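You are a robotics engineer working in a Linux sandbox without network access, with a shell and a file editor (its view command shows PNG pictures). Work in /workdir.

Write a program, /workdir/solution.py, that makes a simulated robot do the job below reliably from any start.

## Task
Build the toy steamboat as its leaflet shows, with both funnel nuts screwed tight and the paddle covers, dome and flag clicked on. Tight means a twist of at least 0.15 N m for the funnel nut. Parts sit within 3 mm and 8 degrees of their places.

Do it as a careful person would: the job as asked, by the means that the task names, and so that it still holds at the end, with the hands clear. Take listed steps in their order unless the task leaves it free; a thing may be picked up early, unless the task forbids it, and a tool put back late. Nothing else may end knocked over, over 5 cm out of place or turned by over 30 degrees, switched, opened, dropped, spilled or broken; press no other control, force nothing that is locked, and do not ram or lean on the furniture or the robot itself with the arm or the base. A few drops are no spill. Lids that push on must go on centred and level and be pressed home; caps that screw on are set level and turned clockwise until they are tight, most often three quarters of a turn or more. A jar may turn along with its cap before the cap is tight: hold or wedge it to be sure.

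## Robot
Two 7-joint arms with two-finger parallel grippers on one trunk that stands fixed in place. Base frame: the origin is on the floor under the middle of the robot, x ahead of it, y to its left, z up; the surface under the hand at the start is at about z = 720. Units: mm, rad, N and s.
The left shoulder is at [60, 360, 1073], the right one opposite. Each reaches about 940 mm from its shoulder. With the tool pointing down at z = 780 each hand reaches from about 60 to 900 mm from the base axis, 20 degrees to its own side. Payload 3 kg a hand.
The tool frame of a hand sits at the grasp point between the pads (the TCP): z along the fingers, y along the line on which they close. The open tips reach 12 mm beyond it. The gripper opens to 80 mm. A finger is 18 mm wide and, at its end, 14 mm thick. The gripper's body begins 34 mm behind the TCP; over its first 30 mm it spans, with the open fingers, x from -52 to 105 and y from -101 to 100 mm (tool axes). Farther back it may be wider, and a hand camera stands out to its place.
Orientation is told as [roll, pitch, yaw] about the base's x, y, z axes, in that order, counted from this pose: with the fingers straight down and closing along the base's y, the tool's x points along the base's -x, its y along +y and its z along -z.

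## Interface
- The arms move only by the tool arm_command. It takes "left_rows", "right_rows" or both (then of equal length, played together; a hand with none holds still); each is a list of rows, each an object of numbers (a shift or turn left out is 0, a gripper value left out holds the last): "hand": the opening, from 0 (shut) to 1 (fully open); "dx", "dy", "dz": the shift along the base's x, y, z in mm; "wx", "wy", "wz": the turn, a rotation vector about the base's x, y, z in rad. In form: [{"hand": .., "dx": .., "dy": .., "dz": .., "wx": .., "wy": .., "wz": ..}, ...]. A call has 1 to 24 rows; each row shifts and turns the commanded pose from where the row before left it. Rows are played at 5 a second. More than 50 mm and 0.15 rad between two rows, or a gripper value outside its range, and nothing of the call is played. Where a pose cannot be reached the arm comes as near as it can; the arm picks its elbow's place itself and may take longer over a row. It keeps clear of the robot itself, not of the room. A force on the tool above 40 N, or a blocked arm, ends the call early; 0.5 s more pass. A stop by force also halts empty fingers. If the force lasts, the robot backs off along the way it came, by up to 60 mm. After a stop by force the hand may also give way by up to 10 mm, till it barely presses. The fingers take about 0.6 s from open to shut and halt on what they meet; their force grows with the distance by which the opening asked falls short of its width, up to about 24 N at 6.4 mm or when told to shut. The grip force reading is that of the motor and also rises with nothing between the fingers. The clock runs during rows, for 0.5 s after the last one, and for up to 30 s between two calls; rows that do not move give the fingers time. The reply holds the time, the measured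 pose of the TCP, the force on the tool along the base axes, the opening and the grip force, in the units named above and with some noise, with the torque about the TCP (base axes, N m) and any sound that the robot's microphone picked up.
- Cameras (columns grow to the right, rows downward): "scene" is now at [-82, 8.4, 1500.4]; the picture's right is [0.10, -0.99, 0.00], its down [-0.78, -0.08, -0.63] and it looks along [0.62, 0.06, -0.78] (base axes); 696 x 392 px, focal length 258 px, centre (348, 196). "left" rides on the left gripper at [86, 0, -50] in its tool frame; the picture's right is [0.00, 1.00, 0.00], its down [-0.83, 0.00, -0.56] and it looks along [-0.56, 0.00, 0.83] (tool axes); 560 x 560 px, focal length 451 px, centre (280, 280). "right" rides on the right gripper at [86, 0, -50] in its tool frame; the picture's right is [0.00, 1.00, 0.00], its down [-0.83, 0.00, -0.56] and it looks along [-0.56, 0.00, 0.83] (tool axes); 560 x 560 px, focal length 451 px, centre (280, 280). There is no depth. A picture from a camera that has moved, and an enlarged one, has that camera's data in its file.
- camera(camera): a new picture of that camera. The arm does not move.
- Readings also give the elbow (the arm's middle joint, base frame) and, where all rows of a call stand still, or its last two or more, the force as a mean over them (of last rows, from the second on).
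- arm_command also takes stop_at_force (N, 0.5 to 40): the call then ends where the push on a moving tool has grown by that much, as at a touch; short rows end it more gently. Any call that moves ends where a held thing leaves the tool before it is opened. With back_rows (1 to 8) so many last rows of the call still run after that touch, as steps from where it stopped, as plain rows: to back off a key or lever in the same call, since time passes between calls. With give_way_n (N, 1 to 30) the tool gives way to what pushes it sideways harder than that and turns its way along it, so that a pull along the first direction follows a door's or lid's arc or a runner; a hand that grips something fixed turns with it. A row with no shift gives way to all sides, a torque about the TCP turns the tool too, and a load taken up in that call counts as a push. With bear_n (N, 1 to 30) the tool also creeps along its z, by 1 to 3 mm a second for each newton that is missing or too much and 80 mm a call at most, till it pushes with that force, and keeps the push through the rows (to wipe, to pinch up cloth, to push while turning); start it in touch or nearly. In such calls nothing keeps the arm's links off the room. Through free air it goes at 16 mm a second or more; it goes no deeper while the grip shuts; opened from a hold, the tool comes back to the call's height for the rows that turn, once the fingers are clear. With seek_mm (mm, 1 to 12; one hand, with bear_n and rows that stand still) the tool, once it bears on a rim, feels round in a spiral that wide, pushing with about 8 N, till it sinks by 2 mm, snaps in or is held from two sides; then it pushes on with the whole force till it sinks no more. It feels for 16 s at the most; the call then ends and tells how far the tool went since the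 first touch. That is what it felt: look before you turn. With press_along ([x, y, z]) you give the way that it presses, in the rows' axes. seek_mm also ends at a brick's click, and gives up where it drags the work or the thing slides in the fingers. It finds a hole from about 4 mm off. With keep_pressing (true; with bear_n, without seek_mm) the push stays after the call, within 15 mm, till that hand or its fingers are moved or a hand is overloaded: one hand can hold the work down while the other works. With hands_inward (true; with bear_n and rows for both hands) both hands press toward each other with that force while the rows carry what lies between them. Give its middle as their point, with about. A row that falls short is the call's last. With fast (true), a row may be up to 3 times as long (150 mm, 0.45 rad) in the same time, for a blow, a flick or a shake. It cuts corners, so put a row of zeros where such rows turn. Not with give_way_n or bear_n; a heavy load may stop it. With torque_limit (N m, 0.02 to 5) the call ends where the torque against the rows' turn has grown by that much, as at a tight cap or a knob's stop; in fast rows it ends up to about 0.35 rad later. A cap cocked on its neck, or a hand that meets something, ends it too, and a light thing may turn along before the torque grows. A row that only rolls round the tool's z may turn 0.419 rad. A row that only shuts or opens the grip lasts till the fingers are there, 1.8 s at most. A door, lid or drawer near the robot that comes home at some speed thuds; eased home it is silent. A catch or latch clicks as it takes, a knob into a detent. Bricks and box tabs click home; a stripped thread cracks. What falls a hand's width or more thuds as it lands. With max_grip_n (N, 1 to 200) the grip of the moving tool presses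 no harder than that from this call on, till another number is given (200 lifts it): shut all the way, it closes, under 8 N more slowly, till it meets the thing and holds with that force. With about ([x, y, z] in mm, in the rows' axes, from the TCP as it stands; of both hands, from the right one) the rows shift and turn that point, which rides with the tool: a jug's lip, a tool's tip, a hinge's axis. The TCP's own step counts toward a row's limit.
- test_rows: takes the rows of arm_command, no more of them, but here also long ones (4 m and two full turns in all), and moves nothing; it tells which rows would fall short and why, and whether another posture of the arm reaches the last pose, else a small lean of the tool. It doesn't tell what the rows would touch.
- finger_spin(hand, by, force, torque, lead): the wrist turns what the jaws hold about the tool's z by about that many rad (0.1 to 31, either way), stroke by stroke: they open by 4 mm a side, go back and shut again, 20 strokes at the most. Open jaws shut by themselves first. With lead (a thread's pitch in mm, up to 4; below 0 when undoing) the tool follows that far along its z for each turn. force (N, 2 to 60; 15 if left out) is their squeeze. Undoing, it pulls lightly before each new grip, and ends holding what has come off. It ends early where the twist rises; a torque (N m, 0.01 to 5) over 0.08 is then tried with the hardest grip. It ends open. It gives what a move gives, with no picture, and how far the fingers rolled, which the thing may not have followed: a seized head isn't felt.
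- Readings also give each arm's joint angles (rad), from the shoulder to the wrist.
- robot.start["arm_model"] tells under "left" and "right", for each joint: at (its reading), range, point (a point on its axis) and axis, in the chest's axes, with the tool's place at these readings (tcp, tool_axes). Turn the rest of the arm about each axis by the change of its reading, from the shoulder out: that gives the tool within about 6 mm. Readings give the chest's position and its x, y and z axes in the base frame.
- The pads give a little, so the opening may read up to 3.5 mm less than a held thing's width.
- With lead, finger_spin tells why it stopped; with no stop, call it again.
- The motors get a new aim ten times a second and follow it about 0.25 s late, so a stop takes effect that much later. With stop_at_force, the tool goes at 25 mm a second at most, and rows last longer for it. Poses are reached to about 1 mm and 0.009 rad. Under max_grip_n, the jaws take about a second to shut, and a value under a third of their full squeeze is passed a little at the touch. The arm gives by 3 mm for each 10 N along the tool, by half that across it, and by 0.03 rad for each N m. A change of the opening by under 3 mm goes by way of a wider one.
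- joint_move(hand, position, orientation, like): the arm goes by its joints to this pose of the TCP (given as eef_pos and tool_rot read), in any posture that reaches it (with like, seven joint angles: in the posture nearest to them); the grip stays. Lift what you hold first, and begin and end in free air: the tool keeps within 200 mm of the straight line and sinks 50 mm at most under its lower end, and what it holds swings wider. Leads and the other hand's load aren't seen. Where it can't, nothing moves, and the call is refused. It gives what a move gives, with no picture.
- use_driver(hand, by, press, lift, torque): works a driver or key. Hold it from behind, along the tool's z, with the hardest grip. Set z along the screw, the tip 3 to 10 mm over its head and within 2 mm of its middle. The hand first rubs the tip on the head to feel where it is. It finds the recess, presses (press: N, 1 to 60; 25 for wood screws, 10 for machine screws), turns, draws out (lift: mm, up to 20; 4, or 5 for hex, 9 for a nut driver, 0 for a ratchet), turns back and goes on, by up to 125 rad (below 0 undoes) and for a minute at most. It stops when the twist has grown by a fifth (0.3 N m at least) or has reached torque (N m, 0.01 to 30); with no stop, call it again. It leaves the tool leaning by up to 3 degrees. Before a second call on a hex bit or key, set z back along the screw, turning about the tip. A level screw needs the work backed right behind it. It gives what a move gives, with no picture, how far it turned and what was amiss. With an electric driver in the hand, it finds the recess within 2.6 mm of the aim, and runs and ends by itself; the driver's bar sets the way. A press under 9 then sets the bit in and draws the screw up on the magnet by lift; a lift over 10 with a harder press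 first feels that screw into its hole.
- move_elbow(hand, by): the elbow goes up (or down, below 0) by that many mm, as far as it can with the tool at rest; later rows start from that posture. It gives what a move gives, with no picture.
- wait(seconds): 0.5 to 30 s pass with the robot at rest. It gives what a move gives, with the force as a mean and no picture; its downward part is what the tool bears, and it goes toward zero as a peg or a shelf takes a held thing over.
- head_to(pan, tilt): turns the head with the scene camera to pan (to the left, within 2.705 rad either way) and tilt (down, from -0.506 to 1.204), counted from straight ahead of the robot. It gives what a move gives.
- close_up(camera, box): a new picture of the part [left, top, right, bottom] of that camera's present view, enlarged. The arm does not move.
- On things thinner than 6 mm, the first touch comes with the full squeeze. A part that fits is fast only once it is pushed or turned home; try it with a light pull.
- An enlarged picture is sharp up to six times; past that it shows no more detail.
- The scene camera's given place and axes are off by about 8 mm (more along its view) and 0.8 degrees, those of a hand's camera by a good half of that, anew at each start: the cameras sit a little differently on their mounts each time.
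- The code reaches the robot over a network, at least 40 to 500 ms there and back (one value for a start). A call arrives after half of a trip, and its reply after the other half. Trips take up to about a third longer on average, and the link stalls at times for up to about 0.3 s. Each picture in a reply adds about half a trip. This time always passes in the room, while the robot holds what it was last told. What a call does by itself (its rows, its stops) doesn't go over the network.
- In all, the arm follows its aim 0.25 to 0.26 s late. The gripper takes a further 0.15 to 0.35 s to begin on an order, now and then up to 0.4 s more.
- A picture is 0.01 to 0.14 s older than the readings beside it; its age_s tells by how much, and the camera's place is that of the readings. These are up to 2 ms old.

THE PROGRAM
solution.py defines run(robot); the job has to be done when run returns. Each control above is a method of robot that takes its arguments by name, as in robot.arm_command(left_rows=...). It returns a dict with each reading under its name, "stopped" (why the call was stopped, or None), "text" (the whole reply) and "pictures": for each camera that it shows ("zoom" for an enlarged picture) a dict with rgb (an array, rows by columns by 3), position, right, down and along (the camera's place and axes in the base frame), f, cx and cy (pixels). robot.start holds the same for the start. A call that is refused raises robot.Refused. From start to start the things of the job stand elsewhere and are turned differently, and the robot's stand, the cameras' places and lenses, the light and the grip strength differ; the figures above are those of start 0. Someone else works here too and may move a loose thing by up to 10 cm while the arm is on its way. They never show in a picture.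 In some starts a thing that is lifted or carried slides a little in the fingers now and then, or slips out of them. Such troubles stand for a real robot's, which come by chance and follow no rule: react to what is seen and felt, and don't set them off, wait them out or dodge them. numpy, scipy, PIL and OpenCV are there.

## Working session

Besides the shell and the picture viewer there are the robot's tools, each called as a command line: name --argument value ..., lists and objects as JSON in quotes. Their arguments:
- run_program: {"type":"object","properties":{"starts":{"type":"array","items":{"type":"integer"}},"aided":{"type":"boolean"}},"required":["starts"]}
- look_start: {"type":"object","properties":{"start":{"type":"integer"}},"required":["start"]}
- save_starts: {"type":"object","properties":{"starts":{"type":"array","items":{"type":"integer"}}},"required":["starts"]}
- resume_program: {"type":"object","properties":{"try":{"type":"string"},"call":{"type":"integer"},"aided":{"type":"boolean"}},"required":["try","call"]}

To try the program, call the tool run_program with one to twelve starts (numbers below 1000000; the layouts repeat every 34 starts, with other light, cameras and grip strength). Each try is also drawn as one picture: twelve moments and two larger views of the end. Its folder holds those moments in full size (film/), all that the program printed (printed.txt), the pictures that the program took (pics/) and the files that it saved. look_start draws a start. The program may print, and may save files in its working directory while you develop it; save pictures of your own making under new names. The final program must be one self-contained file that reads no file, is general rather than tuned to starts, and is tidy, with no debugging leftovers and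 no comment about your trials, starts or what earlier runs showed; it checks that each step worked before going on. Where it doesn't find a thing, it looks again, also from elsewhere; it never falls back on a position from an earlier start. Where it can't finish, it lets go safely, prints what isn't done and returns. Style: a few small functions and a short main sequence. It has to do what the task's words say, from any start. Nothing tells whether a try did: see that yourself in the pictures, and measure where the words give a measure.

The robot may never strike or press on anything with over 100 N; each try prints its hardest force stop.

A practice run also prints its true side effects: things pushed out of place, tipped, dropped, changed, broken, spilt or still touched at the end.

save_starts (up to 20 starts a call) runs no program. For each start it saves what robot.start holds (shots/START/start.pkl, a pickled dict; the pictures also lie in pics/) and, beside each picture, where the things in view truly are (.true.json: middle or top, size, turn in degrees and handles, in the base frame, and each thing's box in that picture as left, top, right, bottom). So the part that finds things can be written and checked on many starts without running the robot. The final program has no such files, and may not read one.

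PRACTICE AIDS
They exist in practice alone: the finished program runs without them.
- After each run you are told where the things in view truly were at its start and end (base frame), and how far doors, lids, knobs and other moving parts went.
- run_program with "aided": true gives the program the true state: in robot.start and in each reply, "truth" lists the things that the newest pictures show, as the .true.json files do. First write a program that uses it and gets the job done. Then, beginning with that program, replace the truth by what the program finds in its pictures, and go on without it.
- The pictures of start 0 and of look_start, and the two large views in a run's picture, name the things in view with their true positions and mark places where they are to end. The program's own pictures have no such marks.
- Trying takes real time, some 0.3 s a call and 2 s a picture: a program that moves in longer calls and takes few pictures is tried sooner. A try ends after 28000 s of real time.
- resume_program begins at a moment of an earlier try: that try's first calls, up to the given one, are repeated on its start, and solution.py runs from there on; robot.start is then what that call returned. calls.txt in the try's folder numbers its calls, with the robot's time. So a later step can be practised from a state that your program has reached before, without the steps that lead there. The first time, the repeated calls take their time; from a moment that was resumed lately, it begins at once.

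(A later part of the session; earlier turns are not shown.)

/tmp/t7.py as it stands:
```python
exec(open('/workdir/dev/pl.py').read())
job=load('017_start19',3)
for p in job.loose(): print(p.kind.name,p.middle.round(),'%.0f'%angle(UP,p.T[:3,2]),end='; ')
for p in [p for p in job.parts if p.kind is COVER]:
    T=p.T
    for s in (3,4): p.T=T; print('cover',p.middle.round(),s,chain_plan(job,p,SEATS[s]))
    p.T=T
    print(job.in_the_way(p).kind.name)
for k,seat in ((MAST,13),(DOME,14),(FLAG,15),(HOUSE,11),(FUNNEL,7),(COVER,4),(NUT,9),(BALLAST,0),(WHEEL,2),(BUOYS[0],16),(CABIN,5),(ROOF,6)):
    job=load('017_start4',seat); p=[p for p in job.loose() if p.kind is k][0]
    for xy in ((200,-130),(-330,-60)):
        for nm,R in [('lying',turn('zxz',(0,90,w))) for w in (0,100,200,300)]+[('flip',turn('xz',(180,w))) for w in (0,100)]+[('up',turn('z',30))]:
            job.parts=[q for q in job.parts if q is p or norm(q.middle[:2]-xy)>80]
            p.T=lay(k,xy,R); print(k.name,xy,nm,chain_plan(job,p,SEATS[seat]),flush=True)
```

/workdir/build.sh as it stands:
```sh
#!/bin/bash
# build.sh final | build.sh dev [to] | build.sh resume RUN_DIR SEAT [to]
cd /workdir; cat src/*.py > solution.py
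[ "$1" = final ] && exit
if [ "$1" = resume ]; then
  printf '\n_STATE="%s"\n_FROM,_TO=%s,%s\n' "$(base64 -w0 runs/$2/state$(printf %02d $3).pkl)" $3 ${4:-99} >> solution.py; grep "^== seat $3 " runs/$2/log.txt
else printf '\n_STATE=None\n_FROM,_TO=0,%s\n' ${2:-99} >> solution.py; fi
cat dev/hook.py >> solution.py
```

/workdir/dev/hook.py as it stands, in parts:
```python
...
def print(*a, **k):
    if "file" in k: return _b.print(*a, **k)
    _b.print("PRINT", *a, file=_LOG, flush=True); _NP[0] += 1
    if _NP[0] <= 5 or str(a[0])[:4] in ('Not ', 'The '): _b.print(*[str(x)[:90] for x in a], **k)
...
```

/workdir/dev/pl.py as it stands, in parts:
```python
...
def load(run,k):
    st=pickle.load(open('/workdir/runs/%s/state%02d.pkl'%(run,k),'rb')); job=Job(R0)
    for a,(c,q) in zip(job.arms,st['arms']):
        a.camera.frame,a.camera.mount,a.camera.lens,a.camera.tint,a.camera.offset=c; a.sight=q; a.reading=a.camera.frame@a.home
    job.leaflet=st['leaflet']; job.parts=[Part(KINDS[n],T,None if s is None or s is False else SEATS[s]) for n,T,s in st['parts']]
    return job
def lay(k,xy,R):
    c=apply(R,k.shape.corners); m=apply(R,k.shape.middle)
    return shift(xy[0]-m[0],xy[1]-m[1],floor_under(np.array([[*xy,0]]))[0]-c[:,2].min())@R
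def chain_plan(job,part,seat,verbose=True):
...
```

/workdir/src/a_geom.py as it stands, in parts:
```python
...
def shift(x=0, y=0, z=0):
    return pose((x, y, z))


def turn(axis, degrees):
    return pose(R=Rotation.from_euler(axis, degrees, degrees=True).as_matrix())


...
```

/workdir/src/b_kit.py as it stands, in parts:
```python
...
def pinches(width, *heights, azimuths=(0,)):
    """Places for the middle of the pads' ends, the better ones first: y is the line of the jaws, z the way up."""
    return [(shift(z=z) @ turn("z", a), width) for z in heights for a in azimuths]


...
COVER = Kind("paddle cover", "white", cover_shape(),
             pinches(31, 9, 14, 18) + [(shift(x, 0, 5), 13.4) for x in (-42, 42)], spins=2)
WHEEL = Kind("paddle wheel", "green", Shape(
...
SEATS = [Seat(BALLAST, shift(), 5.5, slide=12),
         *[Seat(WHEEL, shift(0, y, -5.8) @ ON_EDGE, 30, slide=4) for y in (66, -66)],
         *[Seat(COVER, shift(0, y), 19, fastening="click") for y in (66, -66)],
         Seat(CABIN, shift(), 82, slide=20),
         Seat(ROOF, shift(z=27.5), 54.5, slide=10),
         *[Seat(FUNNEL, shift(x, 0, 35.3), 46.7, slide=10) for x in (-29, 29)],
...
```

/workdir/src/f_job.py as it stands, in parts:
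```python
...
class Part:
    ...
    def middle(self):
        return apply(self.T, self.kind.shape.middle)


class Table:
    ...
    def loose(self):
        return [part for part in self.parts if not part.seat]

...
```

```bash
cd /workdir; sed -i '/in_the_way/d' /tmp/t7.py; sed -i '2,7d' /tmp/t7.py; head -3 /tmp/t7.py; export OMP_NUM_THREADS=1; ./build.sh dev; (timeout 570 python /tmp/t7.py > /tmp/o2.txt 2>&1 & timeout 570 python dev/mock.py 0 > /tmp/o1.txt 2>&1; wait); cat /tmp/o1.txt; grep -v "seat . [0-9]*>[0-9]*  " /tmp/o2.txt; echo; awk '{print $NF}' /tmp/o2.txt | sort -n | tail -3; wc -l /tmp/o2.txt
```

```text
exec(open('/workdir/dev/pl.py').read())
for k,seat in ((MAST,13),(DOME,14),(FLAG,15),(HOUSE,11),(FUNNEL,7),(COVER,4),(NUT,9),(BALLAST,0),(WHEEL,2),(BUOYS[0],16),(CABIN,5),(ROOF,6)):
    job=load('017_start4',seat); p=[p for p in job.loose() if p.kind is k][0]
The steamboat is built.
mock: 337s real, 663s sim; not seated: []
paddle cover (200, -130) lying NONE  0.3s
paddle cover (200, -130) lying NONE  0.1s
paddle cover (200, -130) lying NONE  0.1s
paddle cover (200, -130) lying NONE  0.1s
paddle cover (-330, -60) lying NONE  0.1s
paddle cover (-330, -60) lying NONE  0.1s
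paddle cover (-330, -60) lying NONE  0.1s
paddle cover (-330, -60) lying NONE  0.1s
cabin (200, -130) lying NONE  0.4s
cabin (200, -130) lying NONE  0.1s
cabin (200, -130) lying NONE  0.1s
cabin (200, -130) lying NONE  0.1s
cabin (-330, -60) lying NONE  0.1s
cabin (-330, -60) lying NONE  0.1s
cabin (-330, -60) lying NONE  0.1s
cabin (-330, -60) lying NONE  0.1s
roof (200, -130) lying NONE  0.1s
roof (200, -130) lying NONE  0.1s
roof (200, -130) lying NONE  0.1s
roof (200, -130) lying NONE  0.1s
roof (-330, -60) lying NONE  0.1s
roof (-330, -60) lying NONE  0.1s
roof (-330, -60) lying NONE  0.1s
roof (-330, -60) lying NONE  0.1s

21.8s
22.6s
24.9s
168 /tmp/o2.txt
```

```bash
cd /workdir; python - <<'P'
s=open('src/b_kit.py').read()
s=s.replace('''             pinches(31, 9, 14, 18) + [(shift(x, 0, 5), 13.4) for x in (-42, 42)], spins=2)''','''             pinches(31, 9, 14, 18) + [(shift(x, 0, 5), 13.4) for x in (-42, 42)] +
             [(shift(0, y, 6) @ turn("z", 90), 59) for y in (-13, 13)], spins=2)''')
open('src/b_kit.py','w').write(s)
P
cat > /tmp/t7.py <<'P'
exec(open('/workdir/dev/pl.py').read())
for k,seat in ((COVER,4),):
    job=load('017_start4',seat); p=[p for p in job.loose() if p.kind is k][0]
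    for xy in ((200,-130),(-330,-60)):
        for nm,R in [('lying',turn('zxz',(0,90,w))) for w in (0,100,200,300)]+[('flip',turn('xz',(180,w))) for w in (0,100)]+[('up',turn('z',30))]:
            job.parts=[q for q in job.parts if q is p or norm(q.middle[:2]-xy)>80]
            p.T=lay(k,xy,R); print(k.name,xy,nm,chain_plan(job,p,SEATS[seat]),flush=True)
P
export OMP_NUM_THREADS=1; grep -E "flip|mast|flag" /tmp/o2.txt | grep "200, -130" | cut -c1-130;  python /tmp/t7.py; grep -v "^   #" /tmp/mock0/log.txt | cut -c1-200 | head -50
```

```text
mast (200, -130) lying seat r 38>52  0.8s
mast (200, -130) lying seat r 38>52  0.4s
mast (200, -130) lying seat r 38>52  0.4s
mast (200, -130) lying seat r 38>52  0.4s
mast (200, -130) flip aside r 64>40 t76 | seat r 26>64  3.0s
mast (200, -130) flip aside r 64>40 t76 | seat r 26>64  2.6s
mast (200, -130) up seat r 0>0  0.0s
dome (200, -130) flip aside r 48>40 t92 | seat r 38>52  1.7s
dome (200, -130) flip aside r 48>40 t92 | seat r 38>52  2.4s
flag (200, -130) lying seat r 50>40  0.4s
flag (200, -130) lying seat r 50>40  0.1s
flag (200, -130) lying aside r 26>34 t30 | seat r 0>0  3.9s
flag (200, -130) lying seat r 50>40  0.1s
flag (200, -130) flip aside r 48>46 t86 | seat r 53>40  14.3s
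flag (200, -130) flip aside l 48>34 t98 | aside r 26>34 t30 | seat r 0>0  22.6s
flag (200, -130) up seat r 0>0  0.1s
wheelhouse (200, -130) flip aside r 64>40 t76 | seat r 50>40  7.5s
wheelhouse (200, -130) flip aside r 64>40 t76 | seat r 50>40  7.6s
funnel (200, -130) flip seat l 0>0  0.1s
funnel (200, -130) flip seat l 0>0  0.1s
paddle cover (200, -130) flip aside r 48>64 t68 | aside r 65>25 t0 | seat r 0>0  6.5s
paddle cover (200, -130) flip aside l 48>64 t68 | aside r 38>52 t0 | seat l 0>0  10.9s
funnel nut (200, -130) flip seat l 0>0  0.1s
funnel nut (200, -130) flip seat l 0>0  0.1s
ballast (200, -130) flip seat r 0>0  2.5s
ballast (200, -130) flip seat r 0>0  2.4s
paddle wheel (200, -130) flip aside r 25>58 t83 | seat l 0>0  4.6s
paddle wheel (200, -130) flip aside r 25>58 t83 | seat l 0>0  4.9s
orange lifebuoy (200, -130) flip seat l 0>0  3.1s
orange lifebuoy (200, -130) flip seat l 0>0  3.1s
cabin (200, -130) flip aside r 30>64 t86 | seat r 50>40  3.0s
cabin (200, -130) flip aside r 30>64 t86 | seat r 50>40  3.0s
roof (200, -130) flip seat l 0>0  0.2s
roof (200, -130) flip seat r 0>0  0.2s
paddle cover (200, -130) lying aside r 0>58 t32 | seat r 0>0  1.4s
paddle cover (200, -130) lying aside r 0>64 t26 | seat l 0>0  0.6s
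paddle cover (200, -130) lying aside l 0>64 t26 | seat l 0>0  0.8s
paddle cover (200, -130) lying aside l 0>58 t32 | seat l 0>0  0.9s
paddle cover (200, -130) flip aside r 48>64 t68 | aside r 65>25 t0 | seat r 0>0  6.1s
paddle cover (200, -130) flip aside l 48>64 t68 | aside r 38>52 t0 | seat l 0>0  9.8s
paddle cover (200, -130) up seat l 0>0  0.1s
paddle cover (-330, -60) lying aside l 0>64 t26 | seat l 0>0  0.4s
paddle cover (-330, -60) lying aside l 0>64 t26 | seat l 0>0  0.4s
paddle cover (-330, -60) lying aside l 0>64 t26 | seat l 0>0  0.4s
paddle cover (-330, -60) lying aside l 0>64 t26 | seat l 0>0  0.2s
paddle cover (-330, -60) flip aside l 48>64 t68 | aside r 65>25 t0 | seat r 0>0  4.3s
paddle cover (-330, -60) flip aside l 48>64 t68 | aside r 65>25 t0 | seat r 0>0  4.4s
paddle cover (-330, -60) up seat l 0>0  0.0s
survey 0: cabin 30 -133 t0; roof 34 -217 t0; wheelhouse -188 -269 t16; cover -190 -20 t0; cover -330 -123 t0; wheel -210 -127 t90; wheel -210 -207 t90; dome 280 -205 t0; funnel -55 -268 t0; funnel -36
leaflet [-13.0 135.8 -44.0 | -0.0 0.0 -0] calib right 0.69 [628.0 95.5 764.4 | 0.0 -0.0 -90] [-0.  0. -0.] 0.9999 [1.0, 1.0, 1.0]
leaflet [-13.0 135.8 -44.0 | -0.0 0.0 -0] calib left 0.70 [628.0 95.5 764.5 | -0.0 0.0 -90] [ 0.  -0.  -0.2] 1.0000 [1.0, 1.0, 1.0]
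== seat 0 ballast after call 40 cpu 50
 plan ballast seat  left take [209.0 -198.3 -6.5 | 0.0 0.1 0] put [-0.0 0.0 40.5 | 0.0 -0.0 15] w27 2.6s
 refit ballast  [208.9 -198.4 -35.1 | 0.0 -0.0 0] moved 0.2 sup 0.64 sc 0.80 0.79 img 1
 plan ballast seat  left take [208.9 -198.4 -6.5 | 0.0 -0.0 -0] put [0.0 -0.0 40.5 | 0.0 -0.0 0] w27 2.2s
 in hand ballast slip [-0.1 0.0 -0.1 | -0.0 -0.1 -0] sup 0.70 sc 0.77 img 2
 hull -0.1 0.0 -0.0 -0.01
 hull -0.1 -0.0 -0.0 0.00
 INSPECT ballast OK off [0. 0. 0.] astray 0.02 sup 0.56 sc 0.63 0.86 img 3
== seat 1 paddle wheel after call 67 cpu 67
 plan paddle wheel seat  left take [-210.1 -128.0 16.7 | 0.8 -0.0 -0] put [-0.1 66.0 16.2 | 0.0 0.0 0] w16 0.3s
 refit paddle wheel  [-210.0 -128.0 -5.4 | 90.0 -0.1 -0] moved 0.3 sup 0.48 sc 0.65 0.69 img 4
 plan paddle wheel seat  left take [-210.0 -128.0 16.6 | 0.0 -0.0 -0] put [-0.1 66.0 16.2 | 0.0 0.0 0] w16 0.2s
 in hand paddle wheel slip [-0.0 0.0 -0.0 | 0.0 0.0 0] sup 0.49 sc 0.71 img 5
 hull -0.0 0.0 -0.0 0.00
 hull -0.0 -0.0 -0.0 0.01
 INSPECT paddle wheel OK off [ 0.  0. -0.] astray 0.02 sup 0.46 sc 0.63 0.63 img 6
== seat 2 paddle wheel after call 92 cpu 79
 plan paddle wheel seat  left take [-210.2 -208.0 16.7 | 0.8 -0.0 -0] put [-0.0 -66.0 16.2 | -0.0 -0.0 0] w16 0.3s
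 refit paddle wheel  [-210.1 -208.0 -5.4 | 90.0 -0.2 -2] moved 0.4 sup 0.49 sc 0.66 0.67 img 7
 plan paddle wheel seat  left take [-210.1 -208.0 16.6 | 0.0 -0.0 -0] put [-0.0 -66.0 16.2 | -0.0 -0.0 0] w16 0.2s
 in hand paddle wheel slip [-0.1 0.0 0.1 | -0.0 -0.0 0] sup 0.48 sc 0.71 img 8
 hull -0.1 0.0 -0.0 -0.03
 hull -0.1 0.0 -0.0 -0.01
 INSPECT paddle wheel OK off [ 0.1 -0.  -0. ] astray 0.03 sup 0.46 sc 0.63 0.62 img 9
== seat 3 paddle cover after call 120 cpu 91
 plan paddle cover seat  left take [-190.1 -20.1 -18.0 | 0.1 -0.0 -0] put [-0.1 66.0 17.0 | 0.0 -0.0 -0] w31 0.2s
 refit paddle cover  [-190.0 -20.0 -35.0 | 0.0 -0.0 0] moved 0.1 sup 0.55 sc 0.76 0.78 img 10
 plan paddle cover seat  left take [-190.0 -20.0 -18.0 | 0.0 -0.0 0] put [-0.1 66.0 17.0 | 0.0 -0.0 -0] w31 0.0s
 in hand paddle cover slip [-0.1 0.0 0.0 | -0.0 -0.1 -0] sup 0.59 sc 0.81 img 11
 hull -0.0 0.0 -0.0 0.01
 hull -0.0 -0.1 -0.0 0.02
 INSPECT paddle cover OK off [0.  0.1 0. ] astray 0.04 sup 0.54 sc 0.77 0.69 img 12
== seat 4 paddle cover after call 149 cpu 103
 plan paddle cover seat  left take [-330.4 -123.2 -26.9 | 0.1 0.0 68] put [-0.0 -66.1 17.0 | -0.0 -0.0 0] w31 0.1s
 refit paddle cover  [-330.3 -123.2 -43.8 | 0.0 -0.0 68] moved 0.2 sup 0.57 sc 0.75 0.79 img 13
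 plan paddle cover seat  left take [-330.3 -123.2 -26.8 | 0.0 -0.0 68] put [-0.0 -66.1 17.0 | -0.0 -0.0 0] w31 0.1s
 in hand paddle cover slip [-0.1 0.0 -0.0 | -0.0 -0.3 0] sup 0.59 sc 0.81 img 14
 hull -0.1 0.0 -0.0 -0.02
 hull -0.0 0.1 -0.0 -0.01
 INSPECT paddle cover OK off [-0.  -0.1 -0. ] astray 0.03 sup 0.55 sc 0.76 0.76 img 15
== seat 5 cabin after call 175 cpu 114
 plan cabin seat  left take [65.3 -132.7 -5.8 | -1.3 40.0 2] put [35.1 0.1 29.1 | 0.0 40.0 -0] w52 3.4s
 refit cabin  [30.2 -133.9 -35.0 | 0.0 0.0 2] moved 0.1 sup 0.79 sc 0.96 0.97 img 16
 plan cabin seat  left take [65.3 -132.8 -5.9 | -1.3 40.0 2] put [35.1 0.1 29.1 | 0.0 40.0 -0] w52 3.4s
 in hand cabin slip [0.3 0.0 -0.2 | 0.0 0.3 0] sup 0.74 sc 0.89 img 17
 hull -0.0 0.0 -0.0 0.02
 hull -0.0 0.0 -0.0 0.01
```

```bash
cd /workdir; export OMP_NUM_THREADS=1; ./build.sh dev; (TROUBLE=lie,slide,drop,move python dev/mock.py 1 > /tmp/o1.txt 2>&1 & TROUBLE=slide,drop,move python dev/mock.py 2 > /tmp/o2.txt 2>&1; wait); cat /tmp/o1.txt /tmp/o2.txt
```

```text
The steamboat is built.
mock: 406s real, 810s sim; not seated: []
the left arm did not arrive: the held thing left the tool
the funnel slipped out of the fingers
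the funnel is not in sight
the funnel is not in sight
FAILED 8
Not done: funnel
```

```bash
cd /workdir; cat /tmp/o2.txt; grep -v "^   #" /tmp/mock2/log.txt | sed -n '/seat 8/,/FAILED/p' | cut -c1-330 | head -20;  grep -v "^   #" /tmp/mock1/log.txt | grep -E "MOCK|PRINT|aside" | cut -c1-200
```

```text
the left arm did not arrive: the held thing left the tool
the funnel slipped out of the fingers
the funnel is not in sight
the funnel is not in sight
FAILED 8
Not done: funnel
== seat 8 funnel after call 254 cpu 163
 plan funnel seat  left take [-360.5 -235.2 -16.0 | 0.1 0.0 0] put [29.0 -0.0 63.3 | 0.0 -0.0 -0] w24 0.1s
 refit funnel  [-360.3 -235.3 -43.9 | 0.0 0.0 -3] moved 0.2 sup 0.76 sc 0.94 0.94 img 25
 plan funnel seat  left take [-360.3 -235.3 -15.9 | 0.0 0.0 0] put [29.0 -0.0 63.3 | 0.0 -0.0 -0] w24 0.1s
MOCK slide
MOCK drop
PRINT the left arm did not arrive: the held thing left the tool
PRINT the funnel slipped out of the fingers
survey 26: wheelhouse -188 -269 t16; dome 280 -205 t0; duck 287 163 t0; nut 159 -130 t0; nut -90 -150 t0; mast 286 51 t0; orange 121 -209 t0; white  437 -186 t0; purple 401 -62 t0; flag 374 -240 t0 MISSING ['funnel']
PRINT the funnel is not in sight
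survey 27: wheelhouse -188 -269 t16; dome 280 -205 t0; duck 287 163 t0; nut 159 -130 t0; nut -90 -150 t0; mast 286 51 t0; orange 121 -209 t0; white  437 -186 t0; purple 401 -62 t0; flag 374 -240 t0 MISSING ['funnel']
PRINT the funnel is not in sight
survey 28: wheelhouse -189 -271 t11; dome 279 -205 t0; funnel -188 -128 t89; duck 287 162 t0; nut 159 -130 t0; nut -90 -150 t0; mast 286 51 t0; orange 120 -209 t0; white  436 -186 t0; purple 401 -63 t0; flag 374 -240 t0 MISSING []
 plan funnel seat  NONE 0.8s
 plan funnel aside  NONE 0.9s
 refit funnel  [-193.7 -112.3 -17.1 | 85.8 27.3 16] moved 0.2 sup 0.72 sc 0.82 0.80 img 29
 plan funnel seat  NONE 0.8s
 plan funnel aside  NONE 0.9s
 plan funnel aside ['funnel nut'] NONE 0.8s
 plan funnel aside ['wheelhouse'] NONE 0.8s
 plan ballast aside  right take [223.2 -191.3 -16.0 | -22.6 43.7 27] put [244.5 -72.6 -8.4 | 20.0 34.6 150] w27 4.7s
 plan ballast aside  right take [222.8 -190.9 -16.3 | -23.9 43.9 29] put [244.5 -72.6 -8.4 | 20.0 34.6 150] w27 2.4s
MOCK slide
MOCK slide
MOCK slide
MOCK slide
MOCK slide
MOCK slide
MOCK slide
 plan wheelhouse aside  right take [-186.9 -235.1 -8.2 | -1.0 15.0 -86] put [-100.0 -220.3 -3.4 | 64.0 -0.0 -90] w38 4.4s
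 plan wheelhouse aside  right take [-186.7 -235.0 -8.2 | -1.1 15.0 -86] put [-100.0 -220.3 -3.4 | 64.0 -0.0 -90] w38 4.4s
 plan duck aside  right take [287.7 163.0 -15.4 | -14.4 35.0 -158] put [193.8 -120.7 -16.1 | 45.0 -26.0 -120] w25 2.8s
 plan duck aside  right take [287.7 162.9 -15.3 | -14.3 35.2 -158] put [193.8 -120.7 -16.1 | 45.0 -26.0 -120] w25 2.8s
MOCK slide
MOCK slide
MOCK slide
MOCK slide
MOCK slide
 plan flag aside  right take [381.3 -223.7 -27.8 | -23.1 11.7 -118] put [256.9 -215.4 -15.9 | 50.2 -29.0 -120] w16 4.4s
 plan flag aside  right take [381.2 -223.8 -27.8 | -23.0 12.1 -118] put [256.9 -215.4 -15.9 | 50.2 -29.0 -120] w16 4.4s
MOCK slide
PRINT The steamboat is built.
PRINT mock: 406s real, 810s sim; not seated: []
```

```bash
cd /workdir; ./build.sh dev
```

```text
(no output)
```

run_program --starts '[0,6,14,19,13,18]'

```text
start 0: the program ran to its end; ended at 1274 s after 634 calls; force stops 0; side effects: none; picture: runs/019_start0/film.png
truly, at the start (base frame, mm): ballast weight middle [431.0, -114.0, 740.0], turned -81.0 degrees; steamboat cabin middle [495.0, 65.0, 743.0], turned -88.0 degrees; cabin roof middle [411.0, 60.0, 741.0], turned -90.0 degrees; steamboat funnel middle [361.0, 150.0, 737.0], turned 162.0 degrees; paddle wheel middle [500.0, 306.0, 759.0], turned -90.0 degrees; steamboat funnel middle [394.0, 456.0, 737.0], turned 0.0 degrees; paddle wheel middle [420.0, 306.0, 759.0], turned -90.0 degrees; steamboat wheelhouse middle [359.0, 284.0, 748.0], turned -77.0 degrees; steamboat mast middle [680.0, -190.0, 768.0], turned -90.0 degrees; orange lifebuoy middle [420.0, -26.0, 734.0], turned 83.0 degrees; white lifebuoy middle [445.0, -342.0, 725.0], turned -175.0 degrees; purple lifebuoy middle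 [566.0, -305.0, 725.0], turned 128.0 degrees; duck captain middle [790.0, -192.0, 741.0], turned 107.0 degrees; funnel nut middle [479.0, 186.0, 736.0], turned -76.0 degrees; paddle cover middle [554.0, 333.0, 741.0], turned -86.0 degrees; funnel nut middle [374.0, -126.0, 733.0], turned -131.0 degrees
truly, at the end (base frame, mm): steamboat cabin middle [628.0, 94.0, 779.0], turned -91.0 degrees; cabin roof middle [627.0, 94.0, 797.0], turned -91.0 degrees; steamboat funnel middle [628.0, 123.0, 818.0], turned 160.0 degrees; steamboat funnel middle [627.0, 65.0, 818.0], turned -1.0 degrees; steamboat wheelhouse middle [626.0, 12.0, 789.0], turned -79.0 degrees; steamboat mast middle [625.0, -79.0, 804.0], turned -90.0 degrees; orange lifebuoy middle [629.0, 176.0, 770.0], turned -127.0 degrees; purple lifebuoy middle [629.0, 176.0, 792.0], turned 143.0 degrees; duck captain middle [626.0, -38.0, 786.0], turned -91.0 degrees; funnel nut middle [628.0, 123.0, 841.0], turned -95.0 degrees; paddle cover middle [694.0, 93.0, 777.0], turned -91.0 degrees; funnel nut middle [627.0, 65.0, 841.0], turned -49.0 degrees; paddle cover middle [562.0, 95.0, 777.0], turned -91.0 degrees; wheelhouse dome middle [626.0, 12.0, 816.0], turned -90.0 degrees; steamboat flag middle [625.0, -67.0, 843.0], turned -90.0 degrees
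the hand met something on its way to the cabin
The steamboat is built.

start 6: the program ran to its end; ended at 1464 s after 657 calls; force stops 0; side effects: none; picture: runs/019_start6/film.png
truly, at the start (base frame, mm): ballast weight middle [354.0, -176.0, 734.0], turned 87.0 degrees; steamboat cabin middle [495.0, 65.0, 743.0], turned -88.0 degrees; cabin roof middle [411.0, 60.0, 741.0], turned -90.0 degrees; steamboat funnel middle [434.0, 398.0, 737.0], turned 119.0 degrees; paddle wheel middle [500.0, 306.0, 759.0], turned -90.0 degrees; steamboat funnel middle [500.0, 397.0, 737.0], turned -13.0 degrees; paddle wheel middle [420.0, 306.0, 759.0], turned -90.0 degrees; steamboat wheelhouse middle [385.0, 240.0, 753.0], turned -173.0 degrees; steamboat mast middle [680.0, -190.0, 768.0], turned -90.0 degrees; orange lifebuoy middle [462.0, -314.0, 725.0], turned -180.0 degrees; white lifebuoy middle [490.0, -115.0, 734.0], turned -90.0 degrees; purple lifebuoy middle [402.0, -306.0, 725.0], turned 63.0 degrees; duck captain middle [791.0, -224.0, 741.0], turned 105.0 degrees; funnel nut middle [508.0, 205.0, 736.0], turned -157.0 degrees; paddle cover middle [574.0, 360.0, 739.0], turned 98.0 degrees; funnel nut middle [639.0, -202.0, 736.0], turned -124.0 degrees
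truly, at the end (base frame, mm): steamboat cabin middle [628.0, 93.0, 779.0], turned -89.0 degrees; cabin roof middle [628.0, 93.0, 797.0], turned -89.0 degrees; steamboat funnel middle [629.0, 64.0, 818.0], turned 120.0 degrees; steamboat funnel middle [627.0, 123.0, 818.0], turned -12.0 degrees; steamboat wheelhouse middle [630.0, 10.0, 789.0], turned -173.0 degrees; steamboat mast middle [631.0, -79.0, 804.0], turned -90.0 degrees; orange lifebuoy middle [627.0, 175.0, 770.0], turned 165.0 degrees; white lifebuoy middle [626.0, 175.0, 781.0], turned -90.0 degrees; purple lifebuoy middle [626.0, 174.0, 792.0], turned 77.0 degrees; duck captain middle [630.0, -39.0, 786.0], turned -89.0 degrees; funnel nut middle [627.0, 122.0, 841.0], turned -171.0 degrees; paddle cover middle [562.0, 92.0, 777.0], turned 91.0 degrees; funnel nut middle [628.0, 64.0, 841.0], turned -141.0 degrees; paddle cover middle [694.0, 95.0, 777.0], turned -89.0 degrees; wheelhouse dome middle [630.0, 10.0, 816.0], turned 30.0 degrees; steamboat flag middle [631.0, -67.0, 843.0], turned -90.0 degrees
The steamboat is built.

start 14: the program ran to its end; ended at 1516 s after 701 calls; force stops 0; side effects: none; picture: runs/019_start14/film.png
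truly, at the start (base frame, mm): ballast weight middle [368.0, 118.0, 735.0], turned 3.0 degrees; steamboat cabin middle [398.0, -304.0, 743.0], turned -178.0 degrees; cabin roof middle [411.0, -40.0, 741.0], turned -90.0 degrees; steamboat funnel middle [363.0, -173.0, 731.0], turned 89.0 degrees; paddle wheel middle [500.0, 206.0, 759.0], turned -90.0 degrees; steamboat funnel middle [429.0, 290.0, 737.0], turned 98.0 degrees; paddle wheel middle [420.0, 206.0, 759.0], turned -90.0 degrees; steamboat wheelhouse middle [480.0, 125.0, 753.0], turned -59.0 degrees; steamboat mast middle [680.0, -290.0, 768.0], turned -90.0 degrees; orange lifebuoy middle [729.0, -315.0, 731.0], turned 23.0 degrees; white lifebuoy middle [512.0, -147.0, 734.0], turned 69.0 degrees; purple lifebuoy middle [607.0, -231.0, 734.0], turned -1.0 degrees; duck captain middle [663.0, -329.0, 750.0], turned 44.0 degrees; funnel nut middle [487.0, -429.0, 727.0], turned 10.0 degrees; paddle cover middle [588.0, 222.0, 741.0], turned -120.0 degrees; funnel nut middle [365.0, 58.0, 727.0], turned 75.0 degrees
truly, at the end (base frame, mm): steamboat cabin middle [627.0, -4.0, 779.0], turned -90.0 degrees; cabin roof middle [627.0, -4.0, 797.0], turned -90.0 degrees; steamboat funnel middle [627.0, 25.0, 818.0], turned 125.0 degrees; steamboat funnel middle [627.0, -33.0, 818.0], turned 97.0 degrees; steamboat wheelhouse middle [627.0, -87.0, 789.0], turned -58.0 degrees; steamboat mast middle [627.0, -177.0, 804.0], turned -90.0 degrees; orange lifebuoy middle [627.0, 78.0, 770.0], turned 42.0 degrees; white lifebuoy middle [627.0, 79.0, 781.0], turned 70.0 degrees; purple lifebuoy middle [627.0, 78.0, 792.0], turned 179.0 degrees; duck captain middle [627.0, -135.0, 786.0], turned -89.0 degrees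; funnel nut middle [627.0, -33.0, 841.0], turned 8.0 degrees; paddle cover middle [561.0, -4.0, 777.0], turned -90.0 degrees; funnel nut middle [627.0, 25.0, 841.0], turned 59.0 degrees; paddle cover middle [693.0, -4.0, 777.0], turned 90.0 degrees; wheelhouse dome middle [627.0, -87.0, 816.0], turned -23.0 degrees; steamboat flag middle [627.0, -165.0, 843.0], turned -89.0 degrees
the paddle cover sits askew in the fingers
the funnel nut sits askew in the fingers
The steamboat is built.

start 19: the program ran to its end; ended at 1924 s after 909 calls; force stops 0; side effects: none; picture: runs/019_start19/film.png
truly, at the start (base frame, mm): ballast weight middle [483.0, -409.0, 731.0], turned -84.0 degrees; steamboat cabin middle [495.0, -35.0, 743.0], turned -88.0 degrees; cabin roof middle [411.0, -40.0, 741.0], turned -90.0 degrees; steamboat funnel middle [364.0, -129.0, 737.0], turned 155.0 degrees; paddle wheel middle [500.0, 206.0, 759.0], turned -90.0 degrees; steamboat funnel middle [469.0, 88.0, 746.0], turned -161.0 degrees; paddle wheel middle [420.0, 206.0, 759.0], turned -90.0 degrees; steamboat wheelhouse middle [552.0, 321.0, 739.0], turned 6.0 degrees; steamboat mast middle [680.0, -290.0, 768.0], turned -90.0 degrees; orange lifebuoy middle [574.0, -289.0, 734.0], turned -86.0 degrees; white lifebuoy middle [583.0, -406.0, 725.0], turned -98.0 degrees; purple lifebuoy middle [376.0, -306.0, 733.0], turned -70.0 degrees; duck captain middle [631.0, -368.0, 733.0], turned 164.0 degrees; funnel nut middle [506.0, -337.0, 733.0], turned 72.0 degrees; paddle cover middle [501.0, 338.0, 732.0], turned -95.0 degrees; funnel nut middle [384.0, 63.0, 736.0], turned -3.0 degrees
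truly, at the end (base frame, mm): steamboat cabin middle [628.0, -7.0, 779.0], turned -89.0 degrees; cabin roof middle [628.0, -7.0, 797.0], turned -89.0 degrees; steamboat funnel middle [629.0, -36.0, 818.0], turned 157.0 degrees; steamboat funnel middle [628.0, 22.0, 818.0], turned -160.0 degrees; paddle wheel middle [561.0, -8.0, 759.0], turned -89.0 degrees; steamboat wheelhouse middle [629.0, -90.0, 789.0], turned 71.0 degrees; steamboat mast middle [631.0, -180.0, 804.0], turned -90.0 degrees; orange lifebuoy middle [627.0, 75.0, 770.0], turned -12.0 degrees; white lifebuoy middle [626.0, 76.0, 781.0], turned -38.0 degrees; purple lifebuoy middle [626.0, 75.0, 792.0], turned -174.0 degrees; duck captain middle [631.0, -138.0, 786.0], turned -89.0 degrees; funnel nut middle [629.0, -35.0, 841.0], turned -115.0 degrees; paddle cover middle [533.0, 275.0, 732.0], turned 144.0 degrees; funnel nut middle [627.0, 23.0, 841.0], turned -26.0 degrees; paddle cover middle [694.0, -5.0, 777.0], turned -89.0 degrees; wheelhouse dome middle [629.0, -90.0, 816.0], turned 127.0 degrees
the paddle cover sits askew in the fingers
the left arm did not arrive: stopped in row 4 (left hand): the held thing left the tool; t
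the paddle cover slipped out of the fingers
the paddle cover is not in sight
the paddle cover is not in sight
FAILED 4
Not done: paddle cover

start 13: the program ran to its end; ended at 1747 s after 950 calls; force stops 0; side effects: none; picture: runs/019_start13/film.png
truly, at the start (base frame, mm): ballast weight middle [660.0, -401.0, 731.0], turned 143.0 degrees; steamboat cabin middle [545.0, -35.0, 743.0], turned -88.0 degrees; cabin roof middle [461.0, -40.0, 741.0], turned -90.0 degrees; steamboat funnel middle [412.0, 291.0, 737.0], turned 63.0 degrees; paddle wheel middle [550.0, 206.0, 759.0], turned -90.0 degrees; steamboat funnel middle [407.0, 111.0, 737.0], turned 9.0 degrees; paddle wheel middle [470.0, 206.0, 759.0], turned -90.0 degrees; steamboat wheelhouse middle [690.0, 175.0, 753.0], turned -2.0 degrees; steamboat mast middle [730.0, -290.0, 768.0], turned -90.0 degrees; orange lifebuoy middle [419.0, -244.0, 731.0], turned -102.0 degrees; white lifebuoy middle [769.0, -331.0, 731.0], turned 105.0 degrees; purple lifebuoy middle [547.0, -139.0, 734.0], turned -152.0 degrees; duck captain middle [493.0, -243.0, 750.0], turned 142.0 degrees; funnel nut middle [491.0, -184.0, 736.0], turned -79.0 degrees; paddle cover middle [666.0, 311.0, 732.0], turned 172.0 degrees; funnel nut middle [545.0, -263.0, 736.0], turned 81.0 degrees
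truly, at the end (base frame, mm): steamboat cabin middle [678.0, -6.0, 779.0], turned -91.0 degrees; cabin roof middle [678.0, -6.0, 797.0], turned -91.0 degrees; steamboat funnel middle [677.0, -36.0, 818.0], turned 63.0 degrees; steamboat funnel middle [677.0, 23.0, 818.0], turned 9.0 degrees; steamboat wheelhouse middle [677.0, -90.0, 789.0], turned -47.0 degrees; steamboat mast middle [676.0, -180.0, 804.0], turned -89.0 degrees; orange lifebuoy middle [679.0, 75.0, 770.0], turned 122.0 degrees; white lifebuoy middle [678.0, 76.0, 781.0], turned 86.0 degrees; purple lifebuoy middle [678.0, 75.0, 792.0], turned -77.0 degrees; duck captain middle [676.0, -138.0, 786.0], turned -91.0 degrees; funnel nut middle [678.0, 23.0, 841.0], turned -97.0 degrees; paddle cover middle [612.0, -6.0, 777.0], turned 90.0 degrees; funnel nut middle [677.0, -35.0, 841.0], turned 60.0 degrees; paddle cover middle [744.0, -7.0, 777.0], turned -90.0 degrees; wheelhouse dome middle [677.0, -90.0, 816.0], turned -24.0 degrees
the white lifebuoy is no longer where it was
there is no way to grasp the flag
there is no way to grasp the flag
there is no way to grasp the flag
there is no way to grasp the flag
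FAILED 15
Not done: flag

start 18: the program ran to its end; ended at 1458 s after 684 calls; force stops 0; side effects: none; picture: runs/019_start18/film.png
truly, at the start (base frame, mm): ballast weight middle [388.0, -294.0, 731.0], turned 11.0 degrees; steamboat cabin middle [495.0, 15.0, 743.0], turned -88.0 degrees; cabin roof middle [411.0, 10.0, 741.0], turned -90.0 degrees; steamboat funnel middle [512.0, 171.0, 746.0], turned 150.0 degrees; paddle wheel middle [500.0, 256.0, 759.0], turned -90.0 degrees; steamboat funnel middle [392.0, 368.0, 737.0], turned 40.0 degrees; paddle wheel middle [420.0, 256.0, 759.0], turned -90.0 degrees; steamboat wheelhouse middle [606.0, 229.0, 753.0], turned -123.0 degrees; steamboat mast middle [680.0, -240.0, 768.0], turned -90.0 degrees; orange lifebuoy middle [489.0, -220.0, 734.0], turned 55.0 degrees; white lifebuoy middle [543.0, -327.0, 725.0], turned -65.0 degrees; purple lifebuoy middle [501.0, -96.0, 734.0], turned 20.0 degrees; duck captain middle [559.0, -266.0, 750.0], turned 90.0 degrees; funnel nut middle [418.0, 104.0, 736.0], turned -51.0 degrees; paddle cover middle [553.0, 378.0, 732.0], turned -47.0 degrees; funnel nut middle [361.0, -95.0, 727.0], turned 92.0 degrees
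truly, at the end (base frame, mm): steamboat cabin middle [626.0, 44.0, 779.0], turned -90.0 degrees; cabin roof middle [626.0, 44.0, 797.0], turned -90.0 degrees; steamboat funnel middle [626.0, 73.0, 818.0], turned 139.0 degrees; steamboat funnel middle [626.0, 15.0, 818.0], turned 40.0 degrees; steamboat wheelhouse middle [626.0, -38.0, 789.0], turned -123.0 degrees; steamboat mast middle [628.0, -128.0, 804.0], turned -90.0 degrees; orange lifebuoy middle [627.0, 126.0, 770.0], turned 175.0 degrees; white lifebuoy middle [627.0, 127.0, 781.0], turned -65.0 degrees; purple lifebuoy middle [627.0, 126.0, 792.0], turned 95.0 degrees; duck captain middle [628.0, -87.0, 786.0], turned -90.0 degrees; funnel nut middle [627.0, 73.0, 841.0], turned -71.0 degrees; paddle cover middle [561.0, 44.0, 777.0], turned -90.0 degrees; funnel nut middle [627.0, 15.0, 841.0], turned 71.0 degrees; paddle cover middle [693.0, 45.0, 777.0], turned -90.0 degrees; wheelhouse dome middle [626.0, -38.0, 816.0], turned 37.0 degrees; steamboat flag middle [628.0, -116.0, 843.0], turned -90.0 degrees
the funnel could not be picked up
The steamboat is built.
```

```bash
cd /workdir; grep -v "^   #" runs/019_start19/log.txt | sed -n '/seat 3/,/FAILED/p' | cut -c1-260 | grep -v "^ hull" | head -60
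```

```text
== seat 3 paddle cover after call 135 cpu 56
 plan paddle cover seat  left take [-217.4 107.5 -26.9 | -0.0 -0.2 83] put [-0.1 66.2 17.0 | 0.0 -0.0 0] w31 0.3s
 refit paddle cover  [-215.3 99.1 -36.1 | -10.1 0.3 83] moved 10.2 sup 0.68 sc 0.85 0.55 img 10
 plan paddle cover seat  left take [-215.2 102.1 -19.4 | -10.1 0.3 83] put [-0.1 66.2 17.0 | 0.0 -0.0 0] w31 0.1s
 in hand paddle cover slip [0.2 -0.0 -0.8 | -0.1 0.3 0] sup 0.69 sc 0.01 img 11
 INSPECT paddle cover OK off [-0.2  0.1  1.2] astray 0.44 sup 0.66 sc 0.54 0.71 img 12
== seat 4 paddle cover after call 165 cpu 61
 plan paddle cover seat  left take [-388.0 -123.7 -27.7 | -2.3 -24.9 -5] put [-45.7 -65.4 16.3 | 0.0 -25.0 0] w13 0.3s
 refit paddle cover  [-342.3 -128.0 -43.9 | -0.0 -0.0 -5] moved 0.6 sup 0.63 sc 0.64 0.69 img 13
 plan paddle cover seat  left take [-387.5 -124.3 -27.7 | -2.1 -24.9 -5] put [-45.7 -65.4 16.3 | 0.0 -25.0 0] w13 0.3s
PRINT the paddle cover sits askew in the fingers
PRINT the left arm did not arrive: stopped in row 4 (left hand): the held thing left the tool; the commanded pose is now the measured one
PRINT the paddle cover slipped out of the fingers
survey 14: cabin 30 -133 t0; roof 35 -217 t0; wheelhouse -328 -14 t89; dome 218 -209 t0; funnel 124 -265 t0; funnel -93 -159 t0; duck 364 -1 t85; nut 332 -123 t28; nut -68 -245 t0; mast 286 52 t0; orange 285 -54 t0; white  402 -45 t0; purple 301 -253 t30; flag
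PRINT the paddle cover is not in sight
survey 15: cabin 30 -133 t0; roof 35 -217 t0; wheelhouse -328 -14 t89; dome 218 -209 t0; funnel 124 -265 t0; funnel -93 -159 t0; duck 364 -1 t86; nut 332 -123 t28; nut -68 -245 t0; mast 286 52 t0; orange 285 -54 t0; white  402 -45 t0; purple 301 -253 t30; flag
PRINT the paddle cover is not in sight
survey 16: cabin 30 -133 t0; roof 35 -216 t0; wheelhouse -328 -15 t90; dome 219 -208 t0; funnel 121 -262 t16; funnel -92 -159 t0; duck 363 0 t86; mast 285 51 t0; orange 284 -54 t1; white  401 -45 t0; purple 300 -252 t28; flag 272 -136 t0; nut 332 -123 t28; nut
PRINT the paddle cover is not in sight
survey 17: cabin 30 -133 t0; roof 35 -217 t0; wheelhouse -328 -14 t89; dome 218 -209 t0; funnel -93 -159 t0; funnel 124 -265 t0; duck 364 0 t86; nut 332 -123 t28; nut -68 -245 t0; mast 286 52 t0; orange 284 -54 t1; white  402 -45 t0; purple 301 -253 t30; flag 
PRINT the paddle cover is not in sight
survey 18: cabin 30 -133 t0; roof 35 -217 t0; wheelhouse -328 -14 t89; dome 218 -209 t0; funnel 124 -265 t0; funnel -93 -159 t0; duck 364 0 t86; nut 332 -123 t28; nut -68 -245 t0; mast 286 52 t0; orange 285 -54 t0; white  402 -45 t0; purple 301 -253 t30; flag 
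PRINT the paddle cover is not in sight
survey 19: cabin 30 -133 t0; roof 35 -217 t0; wheelhouse -328 -15 t90; cover -281 -102 t99; dome 219 -208 t0; funnel 121 -262 t15; funnel -92 -159 t0; duck 363 0 t86; nut -236 -168 t104; mast 285 51 t0; orange 284 -54 t0; white  401 -46 t0; purple 300 -252 t27
 plan paddle cover seat  NONE 0.5s
 plan paddle cover aside  left take [-271.4 -100.3 42.7 | -46.9 37.2 62] put [-223.2 -10.1 -14.5 | 29.4 -17.0 60] w13 4.0s
 refit paddle cover LOST [-287.6 -112.0 -1.4 | -84.7 51.8 -112] moved 0.0 sup 0.22 sc 0.32 0.01 img 20
PRINT the paddle cover is no longer where it was
survey 21: cabin 30 -133 t0; roof 35 -217 t0; wheelhouse -328 -14 t89; dome 218 -209 t0; funnel 124 -265 t0; funnel -93 -159 t0; duck 364 -1 t86; nut 332 -123 t28; nut -68 -245 t0; mast 286 52 t0; orange 284 -54 t1; white  402 -45 t0; purple 301 -253 t30; flag
PRINT the paddle cover is not in sight
survey 22: cabin 30 -133 t0; roof 35 -217 t0; wheelhouse -328 -14 t89; dome 218 -209 t0; funnel 124 -265 t0; funnel -93 -159 t0; duck 364 -1 t86; nut 332 -123 t28; nut -68 -245 t0; mast 286 52 t0; orange 285 -54 t0; white  402 -45 t0; purple 301 -253 t30; flag
PRINT the paddle cover is not in sight
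survey 23: cabin 30 -133 t0; roof 35 -216 t0; wheelhouse -328 -15 t90; cover -281 -101 t98; dome 218 -208 t0; funnel 121 -262 t16; funnel -92 -159 t0; duck 363 0 t86; nut -237 -167 t103; mast 285 51 t0; orange 284 -54 t0; white  401 -47 t6; purple 300 -252 t26
 plan paddle cover seat  NONE 0.7s
 plan paddle cover aside  left take [-272.1 -100.8 43.1 | -45.8 36.8 62] put [-223.2 -10.1 -14.5 | 29.4 -17.0 60] w13 4.2s
 refit paddle cover  [-289.1 -110.6 -0.4 | -85.8 56.7 -120] moved 1.4 sup 0.32 sc 0.39 0.00 img 24
 plan paddle cover seat  NONE 0.6s
 plan paddle cover aside  left take [-275.0 -94.4 42.9 | -51.0 36.9 58] put [-223.2 -10.1 -14.5 | 29.4 -17.0 60] w13 4.1s
PRINT the paddle cover could not be picked up
survey 25: cabin 30 -133 t0; roof 35 -217 t0; wheelhouse -328 -14 t89; dome 218 -209 t0; funnel -93 -159 t0; funnel 124 -265 t0; duck 364 -1 t86; nut 332 -123 t28; nut -68 -245 t0; mast 286 52 t0; orange 285 -54 t0; white  402 -45 t0; purple 301 -253 t30; flag
 plan paddle cover seat  NONE 0.5s
 plan paddle cover aside  left take [-275.0 -94.4 42.9 | -51.0 36.9 58] put [-223.2 -10.1 -14.5 | 29.4 -17.0 60] w13 4.1s
 refit paddle cover LOST [-289.1 -110.6 -0.4 | -85.8 56.7 -120] moved 0.0 sup 0.18 sc 0.15 0.01 img 26
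PRINT the paddle cover is no longer where it was
survey 27: cabin 30 -133 t0; roof 35 -217 t0; wheelhouse -328 -14 t89; dome 218 -209 t0; funnel -93 -159 t0; funnel 124 -265 t0; duck 364 0 t87; nut 332 -123 t28; nut -68 -245 t0; mast 286 52 t0; orange 284 -54 t1; white  402 -45 t0; purple 301 -253 t30; flag 
PRINT the paddle cover is not in sight
survey 28: cabin 29 -133 t0; roof 35 -216 t0; wheelhouse -327 -15 t97; dome 219 -208 t0; funnel 121 -262 t16; funnel -93 -159 t0; duck 363 0 t87; nut -236 -168 t104; mast 285 51 t0; orange 284 -54 t0; white  401 -47 t6; purple 300 -252 t28; flag 272 -135 t0; n
PRINT the paddle cover is not in sight
survey 29: cabin 30 -133 t0; roof 35 -217 t0; wheelhouse -328 -14 t90; dome 218 -209 t0; funnel -93 -159 t0; funnel 124 -265 t0; duck 364 -1 t86; nut 332 -123 t28; nut -68 -245 t0; mast 286 52 t0; orange 285 -54 t0; white  402 -45 t0; purple 301 -253 t30; flag
PRINT the paddle cover is not in sight
survey 30: cabin 30 -133 t0; roof 35 -217 t0; wheelhouse -328 -14 t89; dome 218 -209 t0; funnel -93 -159 t0; funnel 124 -265 t0; duck 364 -1 t86; nut 332 -123 t28; nut -68 -245 t0; mast 286 52 t0; orange 285 -54 t0; white  402 -45 t0; purple 301 -253 t30; flag
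FAILED seat 4
```

```bash
cd /workdir; grep -v "^   #" runs/019_start13/log.txt | sed -n '/seat 15/,/FAILED/p' | cut -c1-260 | grep -v "^ hull" | head -24;  for s in 0 6 14 19 13 18; do echo $s; grep -E "PRINT|BAD|LOST|calib|end cpu" runs/019_start$s/log.txt | cut -c1-170 | uniq -c | head -12; done
```

```text
== seat 15 flag after call 497 cpu 119
 plan flag seat  NONE 0.2s
 plan flag aside  NONE 0.1s
 refit flag  [255.5 101.6 -36.9 | -89.0 -13.1 -3] moved 2.3 sup 0.57 sc 0.87 0.83 img 47
 plan flag seat  NONE 0.0s
 plan flag aside  NONE 0.1s
 plan flag aside ['white lifebuoy'] NONE 0.1s
 plan flag aside ['purple lifebuoy'] NONE 0.1s
 plan flag aside ['orange lifebuoy'] NONE 0.1s
 plan white lifebuoy aside  right take [330.6 94.3 -25.5 | -15.5 18.9 -141] put [240.0 -90.0 -21.6 | -0.0 0.0 150] w35 1.6s
 refit white lifebuoy LOST [326.2 90.8 -37.8 | -15.5 18.9 174] moved 0.0 sup 0.13 sc 0.32 0.00 img 48
PRINT the white lifebuoy is no longer where it was
survey 49: orange 238 -260 t25; white  328 92 t25; purple 134 -131 t0; flag 243 110 t87 MISSING []
 plan flag seat  NONE 0.1s
 plan flag aside  right take [242.4 110.3 -25.3 | 3.6 -7.2 -81] put [293.4 -133.9 -14.1 | -29.0 50.2 30] w40 0.5s
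 refit flag  [255.5 101.0 -35.9 | -89.3 -11.0 -6] moved 1.7 sup 0.61 sc 0.87 0.90 img 50
 plan flag seat  NONE 0.0s
 plan flag aside  NONE 0.1s
 plan flag aside ['white lifebuoy'] NONE 0.1s
 plan flag aside ['purple lifebuoy'] NONE 0.1s
 plan flag aside ['orange lifebuoy'] NONE 0.1s
 plan white lifebuoy aside  right take [331.3 94.2 -25.4 | -15.2 19.9 -143] put [240.0 -90.0 -21.6 | 0.0 -0.0 150] w35 1.3s
 refit white lifebuoy  [326.6 90.5 -35.1 | -15.6 22.4 177] moved 2.4 sup 0.30 sc 0.71 0.00 img 51
 plan white lifebuoy aside  right take [331.7 94.0 -23.1 | -15.6 22.4 -145] put [240.0 -90.0 -21.6 | -0.0 -0.0 150] w35 1.2s
0
      1 leaflet [-14.1 143.7 -43.9 | 0.0 0.1 -1] calib right 0.65 [627.9 95.8 764.2 | 0.1 0.0 -90] [ 3.4 -2.9 -6.9] 0.9991 [1.13, 1.11, 1.17]
      1 leaflet [-14.1 143.7 -43.9 | 0.0 0.1 -1] calib left 0.64 [627.6 95.4 764.3 | -0.1 0.1 -90] [0.1 3.6 7.5] 1.0011 [0.99, 0.99, 1.05]
      1 PRINT the hand met something on its way to the cabin
      1 PRINT The steamboat is built.
      1 end cpu 193
6
      1 leaflet [-87.4 147.7 -43.9 | -0.0 0.1 -2] calib right 0.61 [628.1 95.4 764.3 | 0.2 -0.0 -90] [ 5.8 -2.5  1.5] 1.0003 [1.17, 1.16, 1.26]
      1 leaflet [-87.4 147.7 -43.9 | -0.0 0.1 -2] calib left 0.44 [628.6 95.2 764.1 | -0.1 0.1 -90] [1.5 1.4 5.4] 1.0007 [0.53, 0.53, 0.53]
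      1 PRINT The steamboat is built.
      1 end cpu 174
14
      1 leaflet [-23.5 143.1 -44.0 | 0.0 -0.0 3] calib right 0.64 [627.9 -4.6 763.5 | -0.1 0.1 -90] [ 2.6 -2.7 -6.2] 0.9991 [1.12, 1.05, 1.12]
      1 leaflet [-23.5 143.1 -44.0 | 0.0 -0.0 3] calib left 0.63 [628.0 -5.1 765.3 | -0.1 0.0 -90] [-0.9  0.7 11.4] 1.0015 [1.14, 1.13, 1.21]
      1 PRINT the paddle cover sits askew in the fingers
      1 PRINT the funnel nut sits askew in the fingers
      1 PRINT The steamboat is built.
      1 end cpu 202
19
      1 leaflet [104.8 180.1 -43.9 | 0.1 -0.1 11] calib right 0.63 [628.0 -4.6 764.0 | 0.0 0.1 -90] [-1.5 -1.5  5.7] 1.0008 [1.12, 1.12, 1.15]
      1 leaflet [104.8 180.1 -43.9 | 0.1 -0.1 11] calib left 0.64 [627.9 -4.9 763.7 | -0.0 0.1 -90] [ 2.9  1.8 -6. ] 0.9992 [0.94, 0.9, 0.94]
      1 PRINT the paddle cover sits askew in the fingers
      1 PRINT the left arm did not arrive: stopped in row 4 (left hand): the held thing left the tool; the commanded pose is now the measured one
      1 PRINT the paddle cover slipped out of the fingers
      5 PRINT the paddle cover is not in sight
      1  refit paddle cover LOST [-287.6 -112.0 -1.4 | -84.7 51.8 -112] moved 0.0 sup 0.22 sc 0.32 0.01 img 20
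      1 PRINT the paddle cover is no longer where it was
      2 PRINT the paddle cover is not in sight
      1 PRINT the paddle cover could not be picked up
      1  refit paddle cover LOST [-289.1 -110.6 -0.4 | -85.8 56.7 -120] moved 0.0 sup 0.18 sc 0.15 0.01 img 26
      1 PRINT the paddle cover is no longer where it was
13
      1 leaflet [-33.8 130.6 -43.8 | -0.0 0.0 4] calib right 0.63 [677.9 -4.5 764.6 | 0.1 0.1 -90] [ 1.3 -1.6 -3.6] 0.9996 [1.12, 1.08, 1.14]
      1 leaflet [-33.8 130.6 -43.8 | -0.0 0.0 4] calib left 0.61 [678.1 -4.8 763.5 | 0.0 0.1 -90] [-3.5 -0.4 -5.4] 0.9997 [1.75, 1.75, 1.85]
      1  refit white lifebuoy LOST [326.2 90.8 -37.8 | -15.5 18.9 174] moved 0.0 sup 0.13 sc 0.32 0.00 img 48
      1 PRINT the white lifebuoy is no longer where it was
     11 PRINT there is no way to grasp the flag
      1 PRINT Not done: flag
      1 end cpu 301
18
      1 leaflet [-42.3 135.1 -43.8 | -0.0 0.1 3] calib right 0.64 [628.5 44.9 764.0 | 0.0 -0.1 -90] [-5.5 -1.  -1.1] 0.9998 [2.33, 2.18, 2.25]
      1 leaflet [-42.3 135.1 -43.8 | -0.0 0.1 3] calib left 0.65 [628.1 44.7 764.8 | -0.2 -0.0 -90] [2.5 1.5 4.7] 1.0003 [0.98, 1.03, 1.11]
      1 PRINT the funnel could not be picked up
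      1 PRINT The steamboat is built.
      1 end cpu 190
```

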